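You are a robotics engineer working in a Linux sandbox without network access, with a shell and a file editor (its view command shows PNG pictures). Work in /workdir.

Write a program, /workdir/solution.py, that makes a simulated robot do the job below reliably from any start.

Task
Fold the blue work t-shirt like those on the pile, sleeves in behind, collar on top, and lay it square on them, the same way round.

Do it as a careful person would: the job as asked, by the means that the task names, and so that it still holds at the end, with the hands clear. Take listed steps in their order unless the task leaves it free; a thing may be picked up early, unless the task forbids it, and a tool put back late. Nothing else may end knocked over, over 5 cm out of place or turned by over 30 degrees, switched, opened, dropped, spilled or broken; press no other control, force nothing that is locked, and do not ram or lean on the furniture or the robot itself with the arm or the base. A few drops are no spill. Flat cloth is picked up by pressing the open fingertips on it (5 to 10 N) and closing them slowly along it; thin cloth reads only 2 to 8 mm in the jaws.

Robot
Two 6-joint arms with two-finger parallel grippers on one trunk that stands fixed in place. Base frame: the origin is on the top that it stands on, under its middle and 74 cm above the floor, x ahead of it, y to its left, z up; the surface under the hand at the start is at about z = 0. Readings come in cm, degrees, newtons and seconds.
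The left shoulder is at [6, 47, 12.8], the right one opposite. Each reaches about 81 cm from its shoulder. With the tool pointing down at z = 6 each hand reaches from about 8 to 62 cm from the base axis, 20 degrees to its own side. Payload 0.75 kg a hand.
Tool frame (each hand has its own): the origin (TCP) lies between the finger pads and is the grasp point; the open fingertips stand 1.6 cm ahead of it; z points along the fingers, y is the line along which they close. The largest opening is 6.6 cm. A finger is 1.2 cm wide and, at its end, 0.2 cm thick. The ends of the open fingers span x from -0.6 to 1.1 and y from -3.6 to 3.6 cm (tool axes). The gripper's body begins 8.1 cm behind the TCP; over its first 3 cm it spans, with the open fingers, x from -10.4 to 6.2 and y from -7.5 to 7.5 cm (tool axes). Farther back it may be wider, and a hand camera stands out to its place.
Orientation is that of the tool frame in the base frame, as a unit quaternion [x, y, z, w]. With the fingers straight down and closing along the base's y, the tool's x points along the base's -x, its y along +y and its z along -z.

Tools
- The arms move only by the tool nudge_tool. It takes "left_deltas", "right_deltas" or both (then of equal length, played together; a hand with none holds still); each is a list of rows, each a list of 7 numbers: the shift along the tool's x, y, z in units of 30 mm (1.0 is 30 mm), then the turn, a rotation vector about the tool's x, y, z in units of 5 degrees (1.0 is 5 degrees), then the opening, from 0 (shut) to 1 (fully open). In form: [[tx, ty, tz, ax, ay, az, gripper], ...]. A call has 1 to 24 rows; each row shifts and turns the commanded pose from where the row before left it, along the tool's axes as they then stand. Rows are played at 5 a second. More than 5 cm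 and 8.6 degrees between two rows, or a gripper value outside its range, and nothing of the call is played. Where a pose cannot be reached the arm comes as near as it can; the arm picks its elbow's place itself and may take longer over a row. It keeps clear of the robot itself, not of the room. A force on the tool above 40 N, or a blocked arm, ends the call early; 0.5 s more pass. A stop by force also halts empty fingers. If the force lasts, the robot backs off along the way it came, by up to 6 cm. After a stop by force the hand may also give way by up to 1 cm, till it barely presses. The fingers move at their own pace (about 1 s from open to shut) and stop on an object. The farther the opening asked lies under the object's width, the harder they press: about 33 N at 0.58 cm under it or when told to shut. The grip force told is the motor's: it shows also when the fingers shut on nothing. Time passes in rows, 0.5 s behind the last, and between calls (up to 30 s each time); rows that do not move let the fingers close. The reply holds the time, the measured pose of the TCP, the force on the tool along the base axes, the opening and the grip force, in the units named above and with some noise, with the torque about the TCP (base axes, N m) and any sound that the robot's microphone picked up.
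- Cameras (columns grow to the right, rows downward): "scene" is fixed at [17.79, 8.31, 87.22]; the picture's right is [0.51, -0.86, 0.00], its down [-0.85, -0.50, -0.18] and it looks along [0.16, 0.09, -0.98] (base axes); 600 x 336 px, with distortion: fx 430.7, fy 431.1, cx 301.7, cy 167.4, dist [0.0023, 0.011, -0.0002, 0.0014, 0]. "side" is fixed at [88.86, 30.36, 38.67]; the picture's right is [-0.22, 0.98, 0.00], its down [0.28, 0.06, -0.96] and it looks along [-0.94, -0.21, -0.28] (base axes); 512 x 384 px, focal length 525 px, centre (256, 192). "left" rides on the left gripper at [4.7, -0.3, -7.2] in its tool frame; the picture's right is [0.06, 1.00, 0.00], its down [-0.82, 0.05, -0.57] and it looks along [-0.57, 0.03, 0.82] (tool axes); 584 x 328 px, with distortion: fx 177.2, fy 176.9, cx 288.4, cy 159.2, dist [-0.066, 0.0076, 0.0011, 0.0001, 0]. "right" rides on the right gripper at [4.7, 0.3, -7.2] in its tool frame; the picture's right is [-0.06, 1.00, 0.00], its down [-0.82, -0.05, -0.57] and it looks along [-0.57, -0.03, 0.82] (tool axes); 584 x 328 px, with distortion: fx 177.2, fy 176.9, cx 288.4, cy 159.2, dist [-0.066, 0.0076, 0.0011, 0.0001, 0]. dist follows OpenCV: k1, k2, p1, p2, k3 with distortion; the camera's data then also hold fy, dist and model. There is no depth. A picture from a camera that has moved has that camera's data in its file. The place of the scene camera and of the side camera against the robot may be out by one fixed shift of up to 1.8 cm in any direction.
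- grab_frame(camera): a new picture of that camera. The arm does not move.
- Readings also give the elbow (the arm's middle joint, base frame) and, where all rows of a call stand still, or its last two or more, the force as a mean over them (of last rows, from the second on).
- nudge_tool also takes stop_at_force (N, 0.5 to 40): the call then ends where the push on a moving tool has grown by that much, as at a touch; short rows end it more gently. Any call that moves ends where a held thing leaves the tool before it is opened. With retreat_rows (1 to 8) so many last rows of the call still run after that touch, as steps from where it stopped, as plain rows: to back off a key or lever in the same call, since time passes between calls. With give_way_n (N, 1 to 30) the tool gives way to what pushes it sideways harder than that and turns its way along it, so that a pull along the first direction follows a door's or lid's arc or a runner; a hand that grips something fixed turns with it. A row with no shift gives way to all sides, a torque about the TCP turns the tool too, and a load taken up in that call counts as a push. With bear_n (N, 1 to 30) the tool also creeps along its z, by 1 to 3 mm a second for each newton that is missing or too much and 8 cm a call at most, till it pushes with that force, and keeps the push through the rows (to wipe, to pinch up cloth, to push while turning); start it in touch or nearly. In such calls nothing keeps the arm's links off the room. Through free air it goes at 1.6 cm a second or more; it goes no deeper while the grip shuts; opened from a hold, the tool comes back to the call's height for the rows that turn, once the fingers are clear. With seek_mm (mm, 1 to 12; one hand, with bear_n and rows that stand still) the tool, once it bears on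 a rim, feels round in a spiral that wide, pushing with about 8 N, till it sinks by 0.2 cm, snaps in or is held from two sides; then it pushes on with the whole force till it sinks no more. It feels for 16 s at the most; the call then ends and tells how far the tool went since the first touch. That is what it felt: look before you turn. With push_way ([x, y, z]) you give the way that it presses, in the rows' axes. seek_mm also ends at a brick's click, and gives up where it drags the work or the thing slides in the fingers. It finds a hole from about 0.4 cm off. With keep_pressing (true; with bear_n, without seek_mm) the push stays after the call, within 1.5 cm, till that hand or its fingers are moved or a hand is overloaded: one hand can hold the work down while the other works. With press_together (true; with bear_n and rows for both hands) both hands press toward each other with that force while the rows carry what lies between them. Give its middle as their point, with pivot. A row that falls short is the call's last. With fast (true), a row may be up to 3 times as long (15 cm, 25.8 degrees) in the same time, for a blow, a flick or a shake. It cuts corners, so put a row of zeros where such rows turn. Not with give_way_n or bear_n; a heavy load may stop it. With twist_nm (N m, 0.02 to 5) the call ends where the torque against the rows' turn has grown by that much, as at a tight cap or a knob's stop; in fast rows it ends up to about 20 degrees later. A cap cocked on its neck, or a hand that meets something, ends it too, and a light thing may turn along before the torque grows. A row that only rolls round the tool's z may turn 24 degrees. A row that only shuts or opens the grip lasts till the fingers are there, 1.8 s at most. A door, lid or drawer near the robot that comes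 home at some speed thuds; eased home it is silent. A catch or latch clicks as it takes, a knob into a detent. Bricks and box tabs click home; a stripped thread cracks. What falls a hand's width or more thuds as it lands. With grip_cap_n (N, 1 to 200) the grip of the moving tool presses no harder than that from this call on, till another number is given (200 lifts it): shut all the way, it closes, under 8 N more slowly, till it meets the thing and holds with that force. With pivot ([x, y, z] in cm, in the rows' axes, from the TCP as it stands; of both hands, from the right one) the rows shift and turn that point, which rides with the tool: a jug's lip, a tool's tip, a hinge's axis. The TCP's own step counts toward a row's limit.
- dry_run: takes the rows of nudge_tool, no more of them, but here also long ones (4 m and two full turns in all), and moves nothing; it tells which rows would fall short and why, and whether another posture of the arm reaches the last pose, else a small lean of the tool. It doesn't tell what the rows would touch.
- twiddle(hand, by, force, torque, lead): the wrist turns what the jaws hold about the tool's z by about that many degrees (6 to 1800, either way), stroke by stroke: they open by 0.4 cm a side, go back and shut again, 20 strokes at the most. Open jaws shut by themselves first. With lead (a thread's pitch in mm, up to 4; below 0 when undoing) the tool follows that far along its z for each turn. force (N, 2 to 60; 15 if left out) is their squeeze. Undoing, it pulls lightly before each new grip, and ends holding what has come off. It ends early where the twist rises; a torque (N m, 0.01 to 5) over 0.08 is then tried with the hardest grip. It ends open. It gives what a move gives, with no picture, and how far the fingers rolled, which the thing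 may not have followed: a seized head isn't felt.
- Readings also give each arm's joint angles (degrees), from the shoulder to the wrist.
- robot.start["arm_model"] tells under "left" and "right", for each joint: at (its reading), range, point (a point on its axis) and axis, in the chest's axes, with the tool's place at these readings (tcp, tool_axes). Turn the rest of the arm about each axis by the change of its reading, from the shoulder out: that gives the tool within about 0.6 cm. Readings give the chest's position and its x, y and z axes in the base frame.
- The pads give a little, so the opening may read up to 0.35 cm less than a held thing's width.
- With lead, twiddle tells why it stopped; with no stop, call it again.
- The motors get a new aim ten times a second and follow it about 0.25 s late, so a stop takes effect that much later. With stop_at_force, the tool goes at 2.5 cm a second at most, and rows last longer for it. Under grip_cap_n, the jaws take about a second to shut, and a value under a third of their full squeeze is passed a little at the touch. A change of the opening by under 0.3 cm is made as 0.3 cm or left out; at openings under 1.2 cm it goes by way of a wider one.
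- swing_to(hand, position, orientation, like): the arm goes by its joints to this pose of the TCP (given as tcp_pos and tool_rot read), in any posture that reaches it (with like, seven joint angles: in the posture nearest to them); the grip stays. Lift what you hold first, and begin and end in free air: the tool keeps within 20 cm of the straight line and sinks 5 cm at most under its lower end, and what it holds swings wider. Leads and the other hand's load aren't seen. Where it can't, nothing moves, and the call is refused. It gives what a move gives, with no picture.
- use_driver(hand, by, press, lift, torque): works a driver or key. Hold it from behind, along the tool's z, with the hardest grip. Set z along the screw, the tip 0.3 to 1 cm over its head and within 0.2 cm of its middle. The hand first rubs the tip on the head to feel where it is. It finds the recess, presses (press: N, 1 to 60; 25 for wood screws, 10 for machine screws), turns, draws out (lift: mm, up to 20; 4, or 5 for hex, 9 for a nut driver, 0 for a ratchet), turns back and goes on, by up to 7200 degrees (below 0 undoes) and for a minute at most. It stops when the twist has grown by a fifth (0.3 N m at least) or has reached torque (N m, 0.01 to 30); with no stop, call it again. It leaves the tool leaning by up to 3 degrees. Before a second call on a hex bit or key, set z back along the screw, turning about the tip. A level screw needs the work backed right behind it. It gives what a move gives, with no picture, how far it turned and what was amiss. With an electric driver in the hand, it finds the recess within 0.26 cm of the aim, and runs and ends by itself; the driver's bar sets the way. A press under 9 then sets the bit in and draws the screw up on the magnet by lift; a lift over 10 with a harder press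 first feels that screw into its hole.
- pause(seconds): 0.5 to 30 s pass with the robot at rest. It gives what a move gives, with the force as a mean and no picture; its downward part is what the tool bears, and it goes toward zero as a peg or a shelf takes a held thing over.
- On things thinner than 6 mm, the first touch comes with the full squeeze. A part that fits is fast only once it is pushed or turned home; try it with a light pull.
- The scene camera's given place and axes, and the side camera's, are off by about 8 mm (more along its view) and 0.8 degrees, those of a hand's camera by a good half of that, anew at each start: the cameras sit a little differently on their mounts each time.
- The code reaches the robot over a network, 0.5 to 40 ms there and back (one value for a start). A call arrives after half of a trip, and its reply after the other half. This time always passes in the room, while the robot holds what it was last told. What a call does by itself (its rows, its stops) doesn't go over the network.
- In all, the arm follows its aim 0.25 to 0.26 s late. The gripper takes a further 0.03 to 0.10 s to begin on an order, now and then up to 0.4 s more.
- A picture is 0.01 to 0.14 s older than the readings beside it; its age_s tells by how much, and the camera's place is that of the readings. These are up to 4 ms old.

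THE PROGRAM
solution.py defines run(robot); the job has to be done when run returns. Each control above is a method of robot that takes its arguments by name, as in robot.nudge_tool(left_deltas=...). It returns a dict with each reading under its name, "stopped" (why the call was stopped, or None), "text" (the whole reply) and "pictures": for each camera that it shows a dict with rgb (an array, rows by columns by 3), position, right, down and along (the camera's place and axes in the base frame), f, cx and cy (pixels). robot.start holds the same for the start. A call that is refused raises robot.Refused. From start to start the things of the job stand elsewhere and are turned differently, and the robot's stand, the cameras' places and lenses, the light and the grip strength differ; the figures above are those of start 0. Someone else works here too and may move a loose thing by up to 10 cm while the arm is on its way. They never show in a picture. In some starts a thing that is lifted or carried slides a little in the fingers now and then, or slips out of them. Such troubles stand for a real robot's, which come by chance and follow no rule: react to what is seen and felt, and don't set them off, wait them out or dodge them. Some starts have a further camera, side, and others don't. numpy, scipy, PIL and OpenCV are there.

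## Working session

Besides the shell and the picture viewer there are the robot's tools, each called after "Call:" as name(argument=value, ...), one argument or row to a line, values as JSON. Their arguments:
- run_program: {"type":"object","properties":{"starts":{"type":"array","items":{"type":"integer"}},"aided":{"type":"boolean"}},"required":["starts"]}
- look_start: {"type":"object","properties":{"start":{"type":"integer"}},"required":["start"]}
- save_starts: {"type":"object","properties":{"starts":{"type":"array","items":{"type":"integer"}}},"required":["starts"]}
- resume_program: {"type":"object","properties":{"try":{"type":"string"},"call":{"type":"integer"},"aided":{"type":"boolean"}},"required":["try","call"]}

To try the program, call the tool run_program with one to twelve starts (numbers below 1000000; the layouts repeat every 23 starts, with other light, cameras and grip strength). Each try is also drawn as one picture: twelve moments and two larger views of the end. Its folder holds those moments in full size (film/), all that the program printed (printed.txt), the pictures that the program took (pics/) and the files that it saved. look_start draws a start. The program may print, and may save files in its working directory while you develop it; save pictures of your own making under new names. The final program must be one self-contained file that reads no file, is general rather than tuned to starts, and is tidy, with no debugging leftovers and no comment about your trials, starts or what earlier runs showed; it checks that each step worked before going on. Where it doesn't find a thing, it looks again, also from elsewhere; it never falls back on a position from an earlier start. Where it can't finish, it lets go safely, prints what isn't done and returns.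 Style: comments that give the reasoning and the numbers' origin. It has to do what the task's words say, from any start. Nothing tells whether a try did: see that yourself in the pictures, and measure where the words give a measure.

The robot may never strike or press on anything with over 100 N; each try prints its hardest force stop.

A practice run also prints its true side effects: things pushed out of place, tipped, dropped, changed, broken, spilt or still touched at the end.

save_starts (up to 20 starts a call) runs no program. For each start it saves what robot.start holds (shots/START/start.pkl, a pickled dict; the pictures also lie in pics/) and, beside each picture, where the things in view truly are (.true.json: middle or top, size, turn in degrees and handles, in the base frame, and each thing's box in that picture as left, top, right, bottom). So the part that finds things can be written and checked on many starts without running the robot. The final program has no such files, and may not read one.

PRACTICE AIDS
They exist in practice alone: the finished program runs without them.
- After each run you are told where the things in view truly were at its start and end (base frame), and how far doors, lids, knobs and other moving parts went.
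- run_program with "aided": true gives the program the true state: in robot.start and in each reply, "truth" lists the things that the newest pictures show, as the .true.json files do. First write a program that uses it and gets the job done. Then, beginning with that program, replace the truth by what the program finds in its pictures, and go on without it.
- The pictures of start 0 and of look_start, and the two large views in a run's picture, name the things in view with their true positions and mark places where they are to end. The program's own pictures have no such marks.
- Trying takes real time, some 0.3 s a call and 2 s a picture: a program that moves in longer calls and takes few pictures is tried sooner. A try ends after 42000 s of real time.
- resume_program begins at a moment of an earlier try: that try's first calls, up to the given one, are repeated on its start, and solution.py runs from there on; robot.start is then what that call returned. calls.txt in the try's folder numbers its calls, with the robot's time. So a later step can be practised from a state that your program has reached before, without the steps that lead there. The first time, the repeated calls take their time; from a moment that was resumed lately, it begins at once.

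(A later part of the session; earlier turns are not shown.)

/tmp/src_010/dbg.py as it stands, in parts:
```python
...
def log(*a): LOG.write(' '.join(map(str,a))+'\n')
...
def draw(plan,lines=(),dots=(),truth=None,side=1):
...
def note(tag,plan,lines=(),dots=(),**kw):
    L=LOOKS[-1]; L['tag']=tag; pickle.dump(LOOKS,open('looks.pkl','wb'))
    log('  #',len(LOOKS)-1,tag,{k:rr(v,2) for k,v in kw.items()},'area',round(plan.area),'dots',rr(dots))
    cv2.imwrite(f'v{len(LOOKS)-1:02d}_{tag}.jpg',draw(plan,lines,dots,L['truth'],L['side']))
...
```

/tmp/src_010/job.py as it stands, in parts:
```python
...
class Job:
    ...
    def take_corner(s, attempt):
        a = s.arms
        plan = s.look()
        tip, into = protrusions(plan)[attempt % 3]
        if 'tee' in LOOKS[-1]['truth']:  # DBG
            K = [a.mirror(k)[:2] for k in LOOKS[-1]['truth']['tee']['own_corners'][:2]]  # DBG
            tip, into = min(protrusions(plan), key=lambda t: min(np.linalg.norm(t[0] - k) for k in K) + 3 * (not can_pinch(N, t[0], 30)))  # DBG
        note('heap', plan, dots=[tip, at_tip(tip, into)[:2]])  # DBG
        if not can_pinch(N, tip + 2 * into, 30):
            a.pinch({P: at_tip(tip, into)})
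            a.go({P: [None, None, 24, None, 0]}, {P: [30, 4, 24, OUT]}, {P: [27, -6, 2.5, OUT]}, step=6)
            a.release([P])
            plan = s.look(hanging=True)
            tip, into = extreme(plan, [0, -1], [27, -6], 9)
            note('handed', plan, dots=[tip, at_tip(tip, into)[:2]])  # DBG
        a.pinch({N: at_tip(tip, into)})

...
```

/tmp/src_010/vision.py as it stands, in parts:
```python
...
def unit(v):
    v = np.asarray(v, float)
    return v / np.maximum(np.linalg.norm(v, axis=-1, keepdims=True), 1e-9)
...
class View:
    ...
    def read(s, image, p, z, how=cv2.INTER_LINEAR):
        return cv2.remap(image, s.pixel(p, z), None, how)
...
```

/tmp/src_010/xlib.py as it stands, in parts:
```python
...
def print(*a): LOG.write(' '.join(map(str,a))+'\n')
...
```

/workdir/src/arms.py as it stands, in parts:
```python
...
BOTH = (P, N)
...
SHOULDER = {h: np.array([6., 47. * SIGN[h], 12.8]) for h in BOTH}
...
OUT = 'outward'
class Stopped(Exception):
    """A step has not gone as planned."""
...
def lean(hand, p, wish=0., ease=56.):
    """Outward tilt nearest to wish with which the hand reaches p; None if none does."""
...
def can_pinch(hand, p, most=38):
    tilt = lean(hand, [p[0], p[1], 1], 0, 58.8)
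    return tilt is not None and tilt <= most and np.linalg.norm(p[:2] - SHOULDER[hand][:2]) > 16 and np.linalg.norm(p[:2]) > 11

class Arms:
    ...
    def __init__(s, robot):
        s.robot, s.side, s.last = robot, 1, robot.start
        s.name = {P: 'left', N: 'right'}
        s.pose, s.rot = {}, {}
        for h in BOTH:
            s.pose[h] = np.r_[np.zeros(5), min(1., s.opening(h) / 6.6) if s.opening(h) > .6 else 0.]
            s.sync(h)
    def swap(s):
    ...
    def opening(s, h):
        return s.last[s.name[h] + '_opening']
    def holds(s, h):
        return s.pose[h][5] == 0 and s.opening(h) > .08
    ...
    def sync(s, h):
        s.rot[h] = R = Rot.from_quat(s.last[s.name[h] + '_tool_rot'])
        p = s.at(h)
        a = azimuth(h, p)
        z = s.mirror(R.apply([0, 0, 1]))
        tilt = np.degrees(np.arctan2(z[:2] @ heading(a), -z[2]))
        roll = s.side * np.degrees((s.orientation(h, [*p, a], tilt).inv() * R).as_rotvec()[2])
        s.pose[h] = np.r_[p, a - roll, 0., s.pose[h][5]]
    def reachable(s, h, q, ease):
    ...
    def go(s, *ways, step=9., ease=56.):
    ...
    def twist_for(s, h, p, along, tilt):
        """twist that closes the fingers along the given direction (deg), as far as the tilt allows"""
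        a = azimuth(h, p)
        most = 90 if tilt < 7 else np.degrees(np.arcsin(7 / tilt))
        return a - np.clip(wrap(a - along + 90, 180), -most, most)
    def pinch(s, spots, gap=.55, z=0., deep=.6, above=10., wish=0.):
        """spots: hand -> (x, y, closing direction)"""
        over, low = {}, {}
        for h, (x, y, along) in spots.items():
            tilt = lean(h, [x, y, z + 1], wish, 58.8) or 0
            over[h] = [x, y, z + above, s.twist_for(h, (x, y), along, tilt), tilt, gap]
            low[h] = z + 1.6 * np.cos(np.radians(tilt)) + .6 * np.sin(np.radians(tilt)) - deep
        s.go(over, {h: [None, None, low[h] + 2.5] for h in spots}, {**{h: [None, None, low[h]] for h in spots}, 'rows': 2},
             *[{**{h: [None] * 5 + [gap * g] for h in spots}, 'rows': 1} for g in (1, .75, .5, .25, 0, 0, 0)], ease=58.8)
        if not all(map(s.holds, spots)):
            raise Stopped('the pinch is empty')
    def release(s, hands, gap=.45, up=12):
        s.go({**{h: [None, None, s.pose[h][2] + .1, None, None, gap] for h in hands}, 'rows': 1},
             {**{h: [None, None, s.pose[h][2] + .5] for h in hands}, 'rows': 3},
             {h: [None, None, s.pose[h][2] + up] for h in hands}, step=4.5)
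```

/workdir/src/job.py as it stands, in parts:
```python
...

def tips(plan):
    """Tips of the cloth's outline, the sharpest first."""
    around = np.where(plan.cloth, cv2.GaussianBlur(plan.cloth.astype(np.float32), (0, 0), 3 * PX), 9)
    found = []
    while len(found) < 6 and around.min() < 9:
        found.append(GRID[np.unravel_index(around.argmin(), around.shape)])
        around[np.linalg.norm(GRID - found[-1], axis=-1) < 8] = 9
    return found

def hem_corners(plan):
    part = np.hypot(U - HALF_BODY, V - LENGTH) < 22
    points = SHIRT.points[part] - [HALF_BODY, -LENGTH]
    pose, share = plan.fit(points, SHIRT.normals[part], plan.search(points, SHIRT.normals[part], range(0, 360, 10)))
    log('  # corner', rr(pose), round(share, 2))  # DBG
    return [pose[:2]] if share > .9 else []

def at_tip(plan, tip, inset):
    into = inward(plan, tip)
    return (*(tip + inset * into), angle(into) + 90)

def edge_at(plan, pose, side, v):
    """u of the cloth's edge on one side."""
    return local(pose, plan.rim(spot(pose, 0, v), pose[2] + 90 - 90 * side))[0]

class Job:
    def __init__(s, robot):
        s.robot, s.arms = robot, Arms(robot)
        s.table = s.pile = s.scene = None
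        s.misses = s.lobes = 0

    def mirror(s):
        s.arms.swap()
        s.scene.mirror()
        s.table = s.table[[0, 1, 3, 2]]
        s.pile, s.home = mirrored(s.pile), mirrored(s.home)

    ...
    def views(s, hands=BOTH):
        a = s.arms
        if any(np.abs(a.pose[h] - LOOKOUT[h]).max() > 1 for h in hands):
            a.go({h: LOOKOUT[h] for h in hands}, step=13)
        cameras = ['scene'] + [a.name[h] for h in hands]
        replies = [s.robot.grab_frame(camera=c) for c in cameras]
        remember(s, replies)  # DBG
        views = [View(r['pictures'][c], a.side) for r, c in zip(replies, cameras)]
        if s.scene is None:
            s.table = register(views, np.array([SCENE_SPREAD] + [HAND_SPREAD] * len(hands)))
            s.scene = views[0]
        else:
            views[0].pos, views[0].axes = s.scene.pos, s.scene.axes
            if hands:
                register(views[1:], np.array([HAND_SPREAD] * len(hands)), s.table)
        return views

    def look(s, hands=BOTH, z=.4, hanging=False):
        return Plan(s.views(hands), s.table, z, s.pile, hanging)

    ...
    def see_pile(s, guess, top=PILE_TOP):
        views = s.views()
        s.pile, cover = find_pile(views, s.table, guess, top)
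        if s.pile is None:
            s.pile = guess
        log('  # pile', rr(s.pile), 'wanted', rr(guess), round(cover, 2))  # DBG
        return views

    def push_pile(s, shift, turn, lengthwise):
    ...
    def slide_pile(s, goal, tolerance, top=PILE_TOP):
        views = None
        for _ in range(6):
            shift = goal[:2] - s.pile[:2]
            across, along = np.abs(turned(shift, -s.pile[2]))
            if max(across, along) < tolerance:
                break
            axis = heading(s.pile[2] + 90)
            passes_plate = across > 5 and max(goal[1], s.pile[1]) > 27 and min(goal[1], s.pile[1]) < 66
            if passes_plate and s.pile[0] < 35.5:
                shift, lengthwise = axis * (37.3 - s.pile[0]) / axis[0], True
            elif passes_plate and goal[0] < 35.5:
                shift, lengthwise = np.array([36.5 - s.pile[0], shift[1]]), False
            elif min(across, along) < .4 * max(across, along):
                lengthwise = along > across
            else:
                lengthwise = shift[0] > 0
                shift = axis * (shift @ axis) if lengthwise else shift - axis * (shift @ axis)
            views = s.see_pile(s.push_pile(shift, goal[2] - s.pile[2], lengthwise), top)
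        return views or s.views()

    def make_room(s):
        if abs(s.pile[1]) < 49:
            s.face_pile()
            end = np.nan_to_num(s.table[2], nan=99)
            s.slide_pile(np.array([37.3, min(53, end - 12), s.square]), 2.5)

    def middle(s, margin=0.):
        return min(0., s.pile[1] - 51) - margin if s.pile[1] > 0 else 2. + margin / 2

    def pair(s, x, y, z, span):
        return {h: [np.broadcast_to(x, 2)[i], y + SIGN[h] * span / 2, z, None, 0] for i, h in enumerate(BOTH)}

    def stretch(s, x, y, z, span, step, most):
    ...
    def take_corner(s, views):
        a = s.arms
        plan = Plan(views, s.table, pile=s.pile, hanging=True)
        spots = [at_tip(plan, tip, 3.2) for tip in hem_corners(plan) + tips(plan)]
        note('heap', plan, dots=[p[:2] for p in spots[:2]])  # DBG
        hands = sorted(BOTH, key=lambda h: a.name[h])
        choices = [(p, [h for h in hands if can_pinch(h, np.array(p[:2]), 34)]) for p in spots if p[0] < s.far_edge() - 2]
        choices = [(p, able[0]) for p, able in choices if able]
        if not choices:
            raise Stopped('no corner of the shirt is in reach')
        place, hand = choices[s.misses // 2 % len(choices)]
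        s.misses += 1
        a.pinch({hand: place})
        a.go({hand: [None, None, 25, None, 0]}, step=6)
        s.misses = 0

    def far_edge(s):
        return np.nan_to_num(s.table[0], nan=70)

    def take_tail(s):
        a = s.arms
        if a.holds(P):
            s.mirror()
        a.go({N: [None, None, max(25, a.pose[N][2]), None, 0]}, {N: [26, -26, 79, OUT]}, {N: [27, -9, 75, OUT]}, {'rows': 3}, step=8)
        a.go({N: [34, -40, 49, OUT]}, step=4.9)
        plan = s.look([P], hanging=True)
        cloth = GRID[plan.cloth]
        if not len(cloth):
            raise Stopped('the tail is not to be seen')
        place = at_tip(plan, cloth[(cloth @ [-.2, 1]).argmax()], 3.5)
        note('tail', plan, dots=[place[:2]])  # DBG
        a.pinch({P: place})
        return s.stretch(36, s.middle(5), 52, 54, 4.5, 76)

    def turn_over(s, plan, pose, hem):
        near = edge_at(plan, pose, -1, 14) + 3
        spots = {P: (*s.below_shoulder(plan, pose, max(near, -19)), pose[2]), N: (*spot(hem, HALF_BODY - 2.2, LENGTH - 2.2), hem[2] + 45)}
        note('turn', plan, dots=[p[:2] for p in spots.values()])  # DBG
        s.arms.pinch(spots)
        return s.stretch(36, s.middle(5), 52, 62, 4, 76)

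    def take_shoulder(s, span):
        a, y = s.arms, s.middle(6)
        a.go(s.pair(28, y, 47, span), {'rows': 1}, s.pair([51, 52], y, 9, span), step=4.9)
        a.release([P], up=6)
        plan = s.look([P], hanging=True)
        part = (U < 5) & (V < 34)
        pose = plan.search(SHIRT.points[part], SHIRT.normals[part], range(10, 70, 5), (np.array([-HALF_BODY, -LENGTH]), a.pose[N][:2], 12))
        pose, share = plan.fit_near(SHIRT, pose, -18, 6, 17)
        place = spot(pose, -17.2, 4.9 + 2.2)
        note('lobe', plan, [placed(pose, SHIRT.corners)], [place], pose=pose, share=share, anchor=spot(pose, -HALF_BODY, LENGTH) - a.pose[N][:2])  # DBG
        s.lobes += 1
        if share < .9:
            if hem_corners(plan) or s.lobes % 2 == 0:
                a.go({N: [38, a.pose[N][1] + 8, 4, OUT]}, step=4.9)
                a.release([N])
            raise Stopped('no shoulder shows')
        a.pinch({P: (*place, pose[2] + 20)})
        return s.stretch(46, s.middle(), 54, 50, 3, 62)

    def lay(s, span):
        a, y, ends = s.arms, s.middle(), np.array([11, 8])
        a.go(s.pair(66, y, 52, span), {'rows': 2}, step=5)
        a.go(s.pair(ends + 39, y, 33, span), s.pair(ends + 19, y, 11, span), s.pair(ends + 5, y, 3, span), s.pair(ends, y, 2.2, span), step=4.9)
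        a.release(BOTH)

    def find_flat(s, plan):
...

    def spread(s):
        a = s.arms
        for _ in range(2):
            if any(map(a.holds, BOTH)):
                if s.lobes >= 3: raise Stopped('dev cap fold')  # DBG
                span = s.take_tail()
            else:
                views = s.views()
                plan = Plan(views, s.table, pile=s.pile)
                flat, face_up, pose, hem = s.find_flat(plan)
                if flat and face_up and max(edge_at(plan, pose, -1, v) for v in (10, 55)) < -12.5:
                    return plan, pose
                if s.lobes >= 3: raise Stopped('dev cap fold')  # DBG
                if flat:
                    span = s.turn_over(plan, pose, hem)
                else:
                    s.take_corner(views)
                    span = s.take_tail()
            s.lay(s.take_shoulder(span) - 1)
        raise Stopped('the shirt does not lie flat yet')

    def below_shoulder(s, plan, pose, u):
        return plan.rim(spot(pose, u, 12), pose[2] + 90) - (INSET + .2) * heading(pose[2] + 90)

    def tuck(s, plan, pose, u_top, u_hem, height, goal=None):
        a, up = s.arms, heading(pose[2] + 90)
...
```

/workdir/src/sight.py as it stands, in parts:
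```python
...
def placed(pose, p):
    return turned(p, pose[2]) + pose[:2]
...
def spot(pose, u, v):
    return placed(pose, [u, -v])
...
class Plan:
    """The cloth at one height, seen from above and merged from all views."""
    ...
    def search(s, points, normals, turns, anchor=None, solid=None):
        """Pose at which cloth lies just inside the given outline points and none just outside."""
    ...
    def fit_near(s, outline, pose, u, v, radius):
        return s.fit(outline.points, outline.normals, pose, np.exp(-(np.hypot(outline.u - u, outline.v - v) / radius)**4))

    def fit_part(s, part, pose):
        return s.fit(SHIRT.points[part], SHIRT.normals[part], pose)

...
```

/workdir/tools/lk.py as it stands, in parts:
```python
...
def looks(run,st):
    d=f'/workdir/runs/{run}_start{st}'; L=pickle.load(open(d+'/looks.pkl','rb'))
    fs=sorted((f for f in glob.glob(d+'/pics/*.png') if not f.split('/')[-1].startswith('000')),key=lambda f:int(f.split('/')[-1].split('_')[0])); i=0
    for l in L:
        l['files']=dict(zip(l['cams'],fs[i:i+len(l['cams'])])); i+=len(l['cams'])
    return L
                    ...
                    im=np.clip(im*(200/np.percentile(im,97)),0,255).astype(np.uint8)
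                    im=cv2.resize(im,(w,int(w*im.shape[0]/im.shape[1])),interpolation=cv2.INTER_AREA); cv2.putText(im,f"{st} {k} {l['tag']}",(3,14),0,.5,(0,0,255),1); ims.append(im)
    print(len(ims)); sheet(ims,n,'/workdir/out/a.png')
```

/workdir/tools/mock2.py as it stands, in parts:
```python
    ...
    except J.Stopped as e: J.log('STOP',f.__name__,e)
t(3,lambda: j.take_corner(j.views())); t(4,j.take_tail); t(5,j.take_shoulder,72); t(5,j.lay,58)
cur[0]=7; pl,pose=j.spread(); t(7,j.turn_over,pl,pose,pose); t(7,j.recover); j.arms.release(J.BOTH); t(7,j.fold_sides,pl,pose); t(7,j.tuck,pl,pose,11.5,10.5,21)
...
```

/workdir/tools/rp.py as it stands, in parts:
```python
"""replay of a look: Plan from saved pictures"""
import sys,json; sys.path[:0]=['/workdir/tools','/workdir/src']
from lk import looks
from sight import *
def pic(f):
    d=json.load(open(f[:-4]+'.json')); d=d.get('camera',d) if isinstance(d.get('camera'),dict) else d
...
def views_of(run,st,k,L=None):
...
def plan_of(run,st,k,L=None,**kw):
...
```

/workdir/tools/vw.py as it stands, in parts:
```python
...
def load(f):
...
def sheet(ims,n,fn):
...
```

```bash
cd /workdir; python3 - <<'E'
import re
p='src/arms.py'; s=open(p).read()
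s=s.replace("""        s.pose, s.rot = {}, {}
        for h in BOTH:
            s.pose[h] = np.r_[np.zeros(5), min(1., s.opening(h) / 6.6) if s.opening(h) > .6 else 0.]
            s.sync(h)""","""        s.pose, s.rot = {}, {}
        for h in BOTH:
            s.sync(h)""")
s=s.replace("s.pose[h] = np.r_[p, a - roll, 0., s.pose[h][5]]","s.pose[h] = np.r_[p, a - roll, 0., min(1., s.opening(h) / 6.6) if s.opening(h) > 1.2 else 0.]")
a=s.index("    def pinch("); b=s.index("    def release(")
s=s[:a]+'''    def pinch(s, spots, gap=.55, z=0., above=10., wish=0.):
        """spots: hand -> (x, y, closing direction)"""
        for deeper in (0, .2):
            over, low = {}, {}
            for h, (x, y, along) in spots.items():
                tilt = lean(h, [x, y, z + 1], wish, 58.8) or 0
                over[h] = [x, y, z + above, s.twist_for(h, (x, y), along, tilt), tilt, gap]
                press = min(.8, np.linalg.norm([x, y] - SHOULDER[h][:2]) / 50) + deeper
                low[h] = z + 1.8 * np.cos(np.radians(tilt)) + .55 * np.sin(np.radians(tilt)) - press
            def shut(*shares):
                return [{**{h: [None] * 5 + [gap * g] for h in spots}, 'rows': 1} for g in shares]
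            try:
                s.go(over, {h: [None, None, low[h] + 2.5] for h in spots}, {**{h: [None, None, low[h]] for h in spots}, 'rows': 2}, *shut(1, .75, .5, .25, 0, 0, 0), ease=58.8)
            except Stopped as why:
                if 'left the tool' not in str(why):
                    raise
                s.go(*shut(0, 0, 0), ease=58.8)
            spots = {h: place for h, place in spots.items() if not s.holds(h)}
            if not spots:
                return
            s.release(spots, up=2)
        raise Stopped('the pinch is empty')
'''+s[b:]
open(p,'w').write(s)
E
cat > tools/lobes.py <<'E'
import sys,re,glob,pickle; sys.path[:0]=['/workdir/tools','/workdir/src']
from rp import *
out=[]
for run in sys.argv[1:]:
  for d in sorted(glob.glob(f'/workdir/runs/{run}_start*')):
    st=d.split('start')[1]; L=looks(run,st)
    for m in re.finditer(r"# (\d+) lobe.*'share': ([\d.]+)",open(d+'/log.txt').read()):
        k=int(m[1])
        if float(m[2])<.9:
            pl,l=plan_of(run,st,k,L,hanging=True); pl.views=None; pl.rgb=pl.rgb.astype(np.float16); out.append((run,st,k,pl,l))
pickle.dump(out,open('/tmp/lobes.pkl','wb')); print(len(out))
E
time python3 tools/lobes.py 011
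```

```text
24
real	0m14.759s
user	0m22.643s
sys	0m0.776s
```

```bash
cd /workdir; cat > /tmp/t.py <<'E'
import sys,pickle; sys.path[:0]=['/workdir/tools','/workdir/src']
import os; os.chdir('/tmp')
from job import *
from vw import sheet
ims=[]
for run,st,k,pl,l in pickle.load(open('/tmp/lobes.pkl','rb')):
    pl.rgb=pl.rgb.astype(np.float32)
    n=l['pose']['N'][:2]
    around=cv2.GaussianBlur(pl.cloth.astype(np.float32),(0,0),3*PX)
    d=np.linalg.norm(GRID-n,axis=-1)
    cost=np.where(pl.cloth&(d>25)&(d<54),GRID[...,0]+60*around,np.inf)
    t=GRID[np.unravel_index(cost.argmin(),cost.shape)]
    hc=hem_corners(pl)
    im=draw(pl,[[n,t]]+[[n,h] for h in hc],[at_tip(pl,t,3.2)[:2]],None).copy()
    tr=l['truth'].get('tee')
    if tr:
        for nm,c in zip(('H0','H1','S0','S1','n'),tr['own_corners']+[tr['neck']]):
            cv2.putText(im,nm,(int((100-c[1]*l['side'])*8)-10,int((82-c[0])*8)+6),0,.9,(255,0,255),2)
    im=cv2.resize(im[(82-62)*8:(82-5)*8,50*8:155*8],None,fx=.45,fy=.45,interpolation=cv2.INTER_AREA); cv2.putText(im,f'{st} {k}',(3,14),0,.5,(0,0,255),1); ims.append(im)
sheet(ims,4,'/workdir/out/a.png')
E
python3 /tmp/t.py
```

```text
(no output)
```

View /workdir/out/a.png

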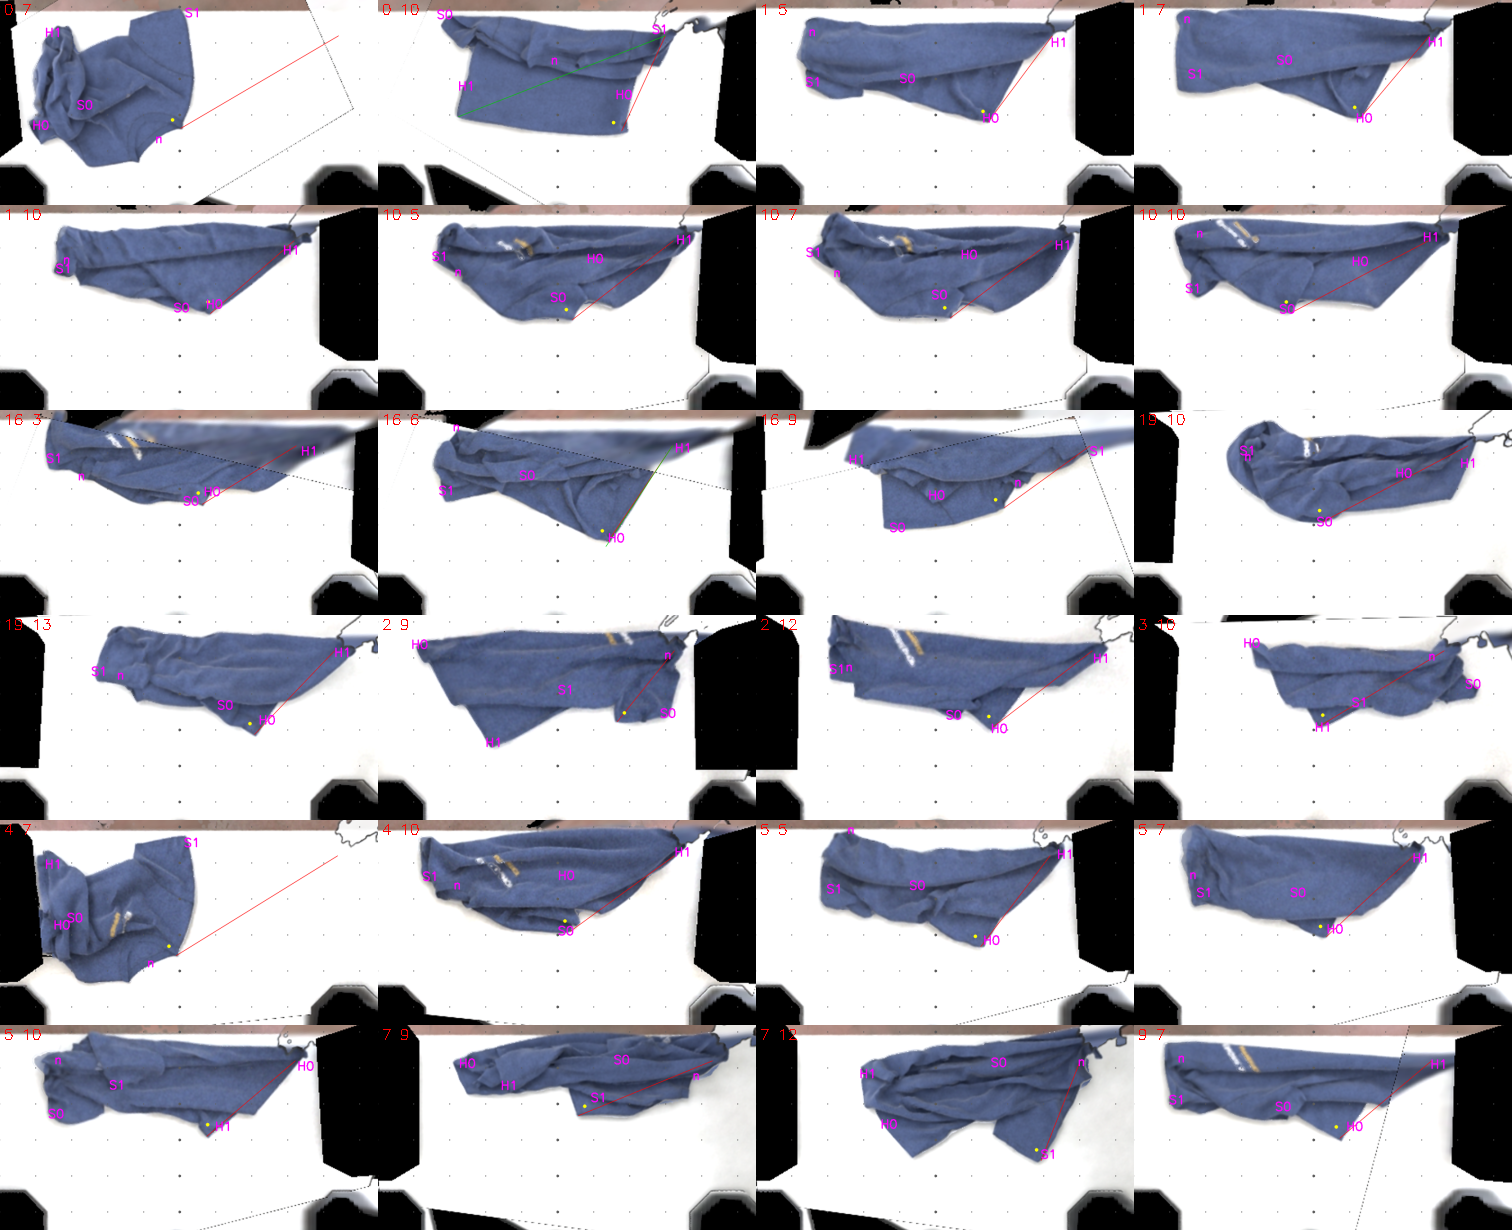

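```bash
cd /workdir; python3 - <<'E'
p='src/job.py'; s=open(p).read()
def rep(a,b):
    global s
    assert s.count(a)==1,(s.count(a),a); s=s.replace(a,b)
def between(a,b,new):
    global s
    i=s.index(a); j=s.index(b,i); s=s[:i]+new+s[j:]
between("def tips(plan):","def hem_corners",'''def bluntness(plan):
    return np.where(plan.cloth, cv2.GaussianBlur(plan.cloth.astype(np.float32), (0, 0), 3 * PX), np.inf)

def least(cost):
    return GRID[np.unravel_index(cost.argmin(), cost.shape)]

def tips(plan):
    """Tips of the cloth's outline, the sharpest first."""
    around, found = bluntness(plan), []
    while len(found) < 6 and around.min() < np.inf:
        found.append(least(around))
        around[np.linalg.norm(GRID - found[-1], axis=-1) < 8] = np.inf
    return found

''')
rep("""            if passes_plate and s.pile[0] < 35.5:
                shift, lengthwise = axis * (37.3 - s.pile[0]) / axis[0], True
            elif passes_plate and goal[0] < 35.5:
                shift, lengthwise = np.array([36.5 - s.pile[0], shift[1]]), False""",
"""            if passes_plate and s.pile[0] < clear - 2:
                shift, lengthwise = axis * (clear + .5 - s.pile[0]) / axis[0], True
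            elif passes_plate and goal[0] < clear - 1:
                shift, lengthwise = np.array([clear - 1 - s.pile[0], shift[1]]), False""")
rep("        views = None\n        for _ in range(6):","        views, clear = None, 39.\n        for _ in range(8):")
rep("""            views = s.see_pile(s.push_pile(shift, goal[2] - s.pile[2], lengthwise), top)
""","""            try:
                guess = s.push_pile(shift, goal[2] - s.pile[2], lengthwise)
            except Stopped as why:
                log('STOPPED push', why)  # DBG
                s.arms.go({P: [*(s.arms.pose[P][:2] - 2 * unit(shift)), None]}, {P: [None, None, 21]})
                guess, clear = s.pile + [*shift / 2, 0], clear + 3
            views = s.see_pile(guess, top)
""")
rep("np.array([37.3, min(53, end - 12), s.square])","np.array([39., min(53, end - 12), s.square])")
rep("""        a = s.arms
        if a.holds(P):
            s.mirror()
        a.go({N: [None, None, max(25""","""        a = s.arms
        a.go({N: [None, None, max(25""")
rep("""        note('tail', plan, dots=[place[:2]])  # DBG
""","""        note('tail', plan, dots=[place[:2]])  # DBG
        if not can_pinch(P, np.array(place[:2]), 30):
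            a.go({N: [36, 12, 6, OUT]}, step=6)
            a.release([N])
            raise Stopped('the tail is out of reach')
""")
between("    def take_shoulder(","    def lay(",'''    def trail(s, span):
        a = s.arms
        if span > 62:
            y = s.middle(6)
            a.go(s.pair(28, y, 47, span), {'rows': 1}, s.pair([51, 52], y, 9, span), step=4.9)
        else:
            a.go(s.pair([31, 22], 11, 65, span - 1), {'rows': 4}, step=7)
            a.go(s.pair([56, 48], 7, 34, span - 1), s.pair([62, 54], 6, 12, span - 1), step=4.9)
        a.release([P], up=6)
        return s.look([P], hanging=True)

    def find_shoulder(s, plan, span):
        if span > 62:
            part, anchor = (U < 5) & (V < 34), (np.array([-HALF_BODY, -LENGTH]), s.arms.pose[N][:2], 12)
            pose = plan.search(SHIRT.points[part], SHIRT.normals[part], range(10, 70, 5), anchor)
            return plan.fit_near(SHIRT, pose, -18, 6, 17)
        part = (U > -20) & (U < 14) & (V < 7)
        pose = plan.search(SHIRT.points[part], SHIRT.normals[part], range(55, 106, 5), (np.zeros(2), np.array([24, 14]), 14))
        return plan.fit_part(part, pose)

    def take_shoulder(s, span):
        a = s.arms
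        for _ in range(4):
            plan = s.trail(span)
            pose, share = s.find_shoulder(plan, span)
            away = np.linalg.norm(GRID - a.pose[N][:2], axis=-1)
            cost = np.where((away > 25) & (away < 56) & (GRID[..., 0] > 11), GRID[..., 0] + 60 * bluntness(plan), np.inf)
            place = (*spot(pose, -17.2, 4.9 + 2.2), pose[2] + 20) if share > .9 else at_tip(plan, least(cost), 3.2)
            note('lobe', plan, [placed(pose, SHIRT.corners)], [place[:2]], pose=pose, share=share)  # DBG
            s.cap()  # DBG
            if not a.holds(N):
                raise Stopped('the hem corner has slipped out')
            gap = np.linalg.norm(place[:2] - a.pose[N][:2])
            a.pinch({P: place})
            if share > .9:
                return s.stretch(46, s.middle(), 54, 50, 3, 62)
            span = s.stretch(36, s.middle(5), 52, max(28, gap - 3), 4.5, 76)
        s.trail(span)
        a.go({N: [38, a.pose[N][1] + 8, 4, OUT]}, step=4.9)
        a.release([N])
        raise Stopped('no shoulder shows')

    def cap(s):  # DBG
        if s.arms.last['time'] > 230: raise Stopped('dev cap fold')  # DBG

''')
between("    def spread(s):","    def below_shoulder",'''    def spread(s):
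        a = s.arms
        for _ in range(2):
            s.cap()  # DBG
            if a.holds(N):
                span = s.take_tail()
            elif a.holds(P):
                s.mirror()
                span = s.take_tail()
                s.mirror()
            else:
                views = s.views()
                plan = Plan(views, s.table, pile=s.pile)
                flat, face_up, pose, hem = s.find_flat(plan)
                if flat and face_up and max(edge_at(plan, pose, -1, v) for v in (10, 55)) < -12.5:
                    return plan, pose
                if flat:
                    span = s.turn_over(plan, pose, hem)
                else:
                    s.take_corner(views)
                    span = s.take_tail()
            s.lay(s.take_shoulder(span) - 1)
        raise Stopped('the shirt does not lie flat yet')

''')
rep("""        a.go({hand: [None, None, 25, None, 0]}, step=6)
        s.misses = 0
""","""        a.go({hand: [None, None, 25, None, 0]}, step=6)
        s.misses = 0
        if hand == P:
            s.mirror()
""")
rep("s.misses = s.lobes = 0","s.misses = 0")
rep("    for _ in range(6):\n        try:\n            job.make_room()","    for _ in range(10):\n        try:\n            job.make_room()")
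open(p,'w').write(s)
E
python3 tools/mock2.py 1 && python3 tools/mock2.py 2; grep -c . /tmp/mock_start1/log.txt; grep -E "STOP|clipped|>>" /tmp/mock_start1/log.txt | head; grep -n -A7 lobe /tmp/mock_start1/log.txt | cut -c1-200 | head -40
```

```text
116
STOP fold_sides the first side is not folded in
36:  # 5 lobe {'pose': [32.21, 12.72, 48.33], 'share': 0.92} area 1621 dots [[26.1, -4.9]]
37-t=47.3 w=2 n=17 P[26.1, -4.9, 1.0, -21.7] t0 e[-0.0, -0.0, -0.0] F[-1.0, -0.0, 0.0] o0.25
38-t=49.8 w=2 n=10 P[46.0, 25.0, 54.0, -28.8] t66 e[-0.0, -0.0, 0.0] F[-1.0, -0.0, 0.0] o0.25 N[46.0, -25.0, 54.0, 28.8] t66 e[-0.0, 0.0, 0.0] F[-0.0, -1.0, 1.0] o0.25
39-t=50.5 w=2 n=1 P[46.0, 26.5, 54.0, -28.8] t65 e[-0.0, -0.0, 0.0] F[-1.0, -0.0, 0.0] o0.25 N[46.0, -26.5, 54.0, 28.8] t65 e[-0.0, 0.0, 0.0] F[-0.0, -1.0, 1.0] o0.25
40-t=51.2 w=2 n=1 P[46.0, 28.0, 54.0, -28.8] t64 e[-0.0, -0.0, 0.0] F[-1.0, -0.0, 0.0] o0.25 N[46.0, -28.0, 54.0, 28.8] t64 e[-0.0, 0.0, 0.0] F[-0.0, -1.0, 1.0] o0.25
41-t=51.9 w=2 n=1 P[46.0, 29.5, 54.0, -28.8] t63 e[-0.0, -0.0, 0.0] F[-1.0, -0.0, 0.0] o0.25 N[46.0, -29.5, 54.0, 28.8] t63 e[-0.0, 0.0, 0.0] F[-0.0, -1.0, 1.0] o0.25
42-t=52.6 w=2 n=1 P[46.0, 31.0, 54.0, -28.8] t63 e[-0.0, -0.0, 0.0] F[-1.0, -0.0, 0.0] o0.25 N[46.0, -31.0, 54.0, 28.8] t62 e[-0.0, 0.0, 0.0] F[-0.0, -1.0, 1.0] o0.25
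43-  # span 62.0
```

```bash
cd /workdir; sed -i 's/t(5,j.take_shoulder,72); t(5,j.lay,58)/t(5,j.take_shoulder,72); t(5,j.lay,58)\nfor sp in (30,43,55): j.arms.go(j.pair(36,-5,52,sp)); t(5,j.trail,sp)\nj.arms.release(J.BOTH)/' tools/mock2.py; python3 tools/mock2.py 1; sed -n 44,62p /tmp/mock_start1/log.txt | cut -c1-170
```

```text
t=54.5 w=2 n=7 P[66.0, 29.0, 52.0, -28.8] t90 e[-0.0, -0.0, 0.0] F[-1.0, -0.0, 0.0] o0.25 N[66.0, -29.0, 52.0, 28.8] t90 e[-0.0, 0.0, 0.0] F[-0.0, -1.0, 1.0] o0.25
t=58.8 w=2 n=19 P[11.0, 29.0, 2.2, -28.8] t0 e[-0.0, -0.0, 0.0] F[-1.0, -0.0, 0.0] o0.25 N[8.0, -29.0, 2.2, 28.8] t0 e[-0.0, 0.0, 0.0] F[-0.0, -1.0, 1.0] o0.25
t=60.7 w=2 n=7 P[11.0, 29.0, 14.2, -28.8] t0 e[-0.0, -0.0, 0.0] F[-1.0, -0.0, 0.0] o2.97 N[8.0, -29.0, 14.2, 28.8] t0 e[-0.0, 0.0, 0.0] F[-0.0, -1.0, 1.0] o2.97
t=62.8 w=2 n=8 P[36.0, 10.0, 52.0, -28.8] t64 e[-0.0, -0.0, 0.0] F[-1.0, -0.0, 0.0] o2.97 N[36.0, -20.0, 52.0, 28.8] t53 e[-0.0, 0.0, 0.0] F[-0.0, -1.0, 1.0] o2.97
t=64.9 w=2 n=8 P[31.0, 25.5, 65.0, -28.8] t82 e[-0.0, -0.0, 0.0] F[-1.0, -0.0, 0.0] o2.97 N[22.0, -3.5, 65.0, 28.8] t96 e[-0.0, 0.0, 0.0] F[-0.0, -1.0, 1.0] o2.97
t=68.2 w=2 n=14 P[62.0, 20.5, 12.0, -28.8] t24 e[-0.0, -0.0, -0.0] F[-1.0, -0.0, 0.0] o2.97 N[54.0, -8.5, 12.0, 28.8] t23 e[-0.0, 0.0, 0.0] F[-0.0, -1.0, 1.0] o2.97
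t=69.9 w=2 n=6 P[62.0, 20.5, 18.0, -28.8] t30 e[-0.0, -0.0, 0.0] F[-1.0, -0.0, 0.0] o2.97
t=71.4 w=2 n=5 P[30.0, 50.0, 40.0, -90.0] t4 e[-0.0, -0.0, 0.0] F[-1.0, -0.0, 0.0] o6.6
  # truth {'centre': [23.5, 16.2, 4.4], 'own_corners': [[25.0, 23.0, 0.1], [17.5, 3.4, 0.9], [15.8, 13.5, 0.1], [18.2, 16.6, 0.1]], 'neck': [14.2, 12.4, 0.1], 'lies_open'
t=73.1 w=3 n=6 P[36.0, 16.5, 52.0, -90.0] t57 e[-0.0, -0.0, 0.0] F[-1.0, -0.0, 0.0] o6.6 N[36.0, -26.5, 52.0, 28.8] t49 e[-0.0, 0.0, 0.0] F[-0.0, -1.0, 1.0] o2.97
t=75.2 w=3 n=8 P[31.0, 32.0, 65.0, -90.0] t80 e[-0.0, -0.0, 0.0] F[-1.0, -0.0, 0.0] o6.6 N[22.0, -10.0, 65.0, 28.8] t88 e[-0.0, 0.0, 0.0] F[-0.0, -1.0, 1.0] o2.97
t=78.5 w=3 n=14 P[62.0, 27.0, 12.0, -90.0] t17 e[-0.0, -0.0, 0.0] F[-1.0, -0.0, 0.0] o6.6 N[54.0, -15.0, 12.0, 28.8] t12 e[-0.0, 0.0, 0.0] F[-0.0, -1.0, 1.0] o2.97
t=80.2 w=3 n=6 P[62.0, 27.0, 18.0, -90.0] t24 e[-0.0, -0.0, 0.0] F[-1.0, -0.0, 0.0] o2.97
t=81.5 w=3 n=4 P[30.0, 50.0, 40.0, -90.0] t4 e[0.0, -0.0, 0.0] F[-1.0, -0.0, 0.0] o6.6
  # truth {'centre': [23.5, 16.2, 4.4], 'own_corners': [[25.0, 23.0, 0.1], [17.5, 3.4, 0.9], [15.8, 13.5, 0.1], [18.2, 16.6, 0.1]], 'neck': [14.2, 12.4, 0.1], 'lies_open'
t=83.2 w=3 n=6 P[36.0, 22.5, 52.0, -90.0] t51 e[0.0, -0.0, 0.0] F[-1.0, -0.0, 0.0] o6.6 N[36.0, -32.5, 52.0, 28.8] t45 e[-0.0, 0.0, 0.0] F[-0.0, -1.0, 1.0] o2.97
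t=85.3 w=3 n=8 P[31.0, 38.0, 65.0, -90.0] t79 e[0.0, -0.0, 0.0] F[-1.0, -0.0, 0.0] o6.6 N[22.0, -16.0, 65.0, 28.8] t83 e[-0.0, 0.0, 0.0] F[-0.0, -1.0, 1.0] o2.97
t=88.6 w=3 n=14 P[62.0, 33.0, 12.0, -90.0] t13 e[0.0, -0.0, 0.0] F[-1.0, -0.0, 0.0] o6.6 N[54.0, -21.0, 12.0, 28.8] t4 e[-0.0, 0.0, 0.0] F[-0.0, -1.0, 1.0] o2.97
t=90.3 w=3 n=6 P[62.0, 33.0, 18.0, -90.0] t19 e[0.0, -0.0, 0.0] F[-1.0, -0.0, 0.0] o2.97
```

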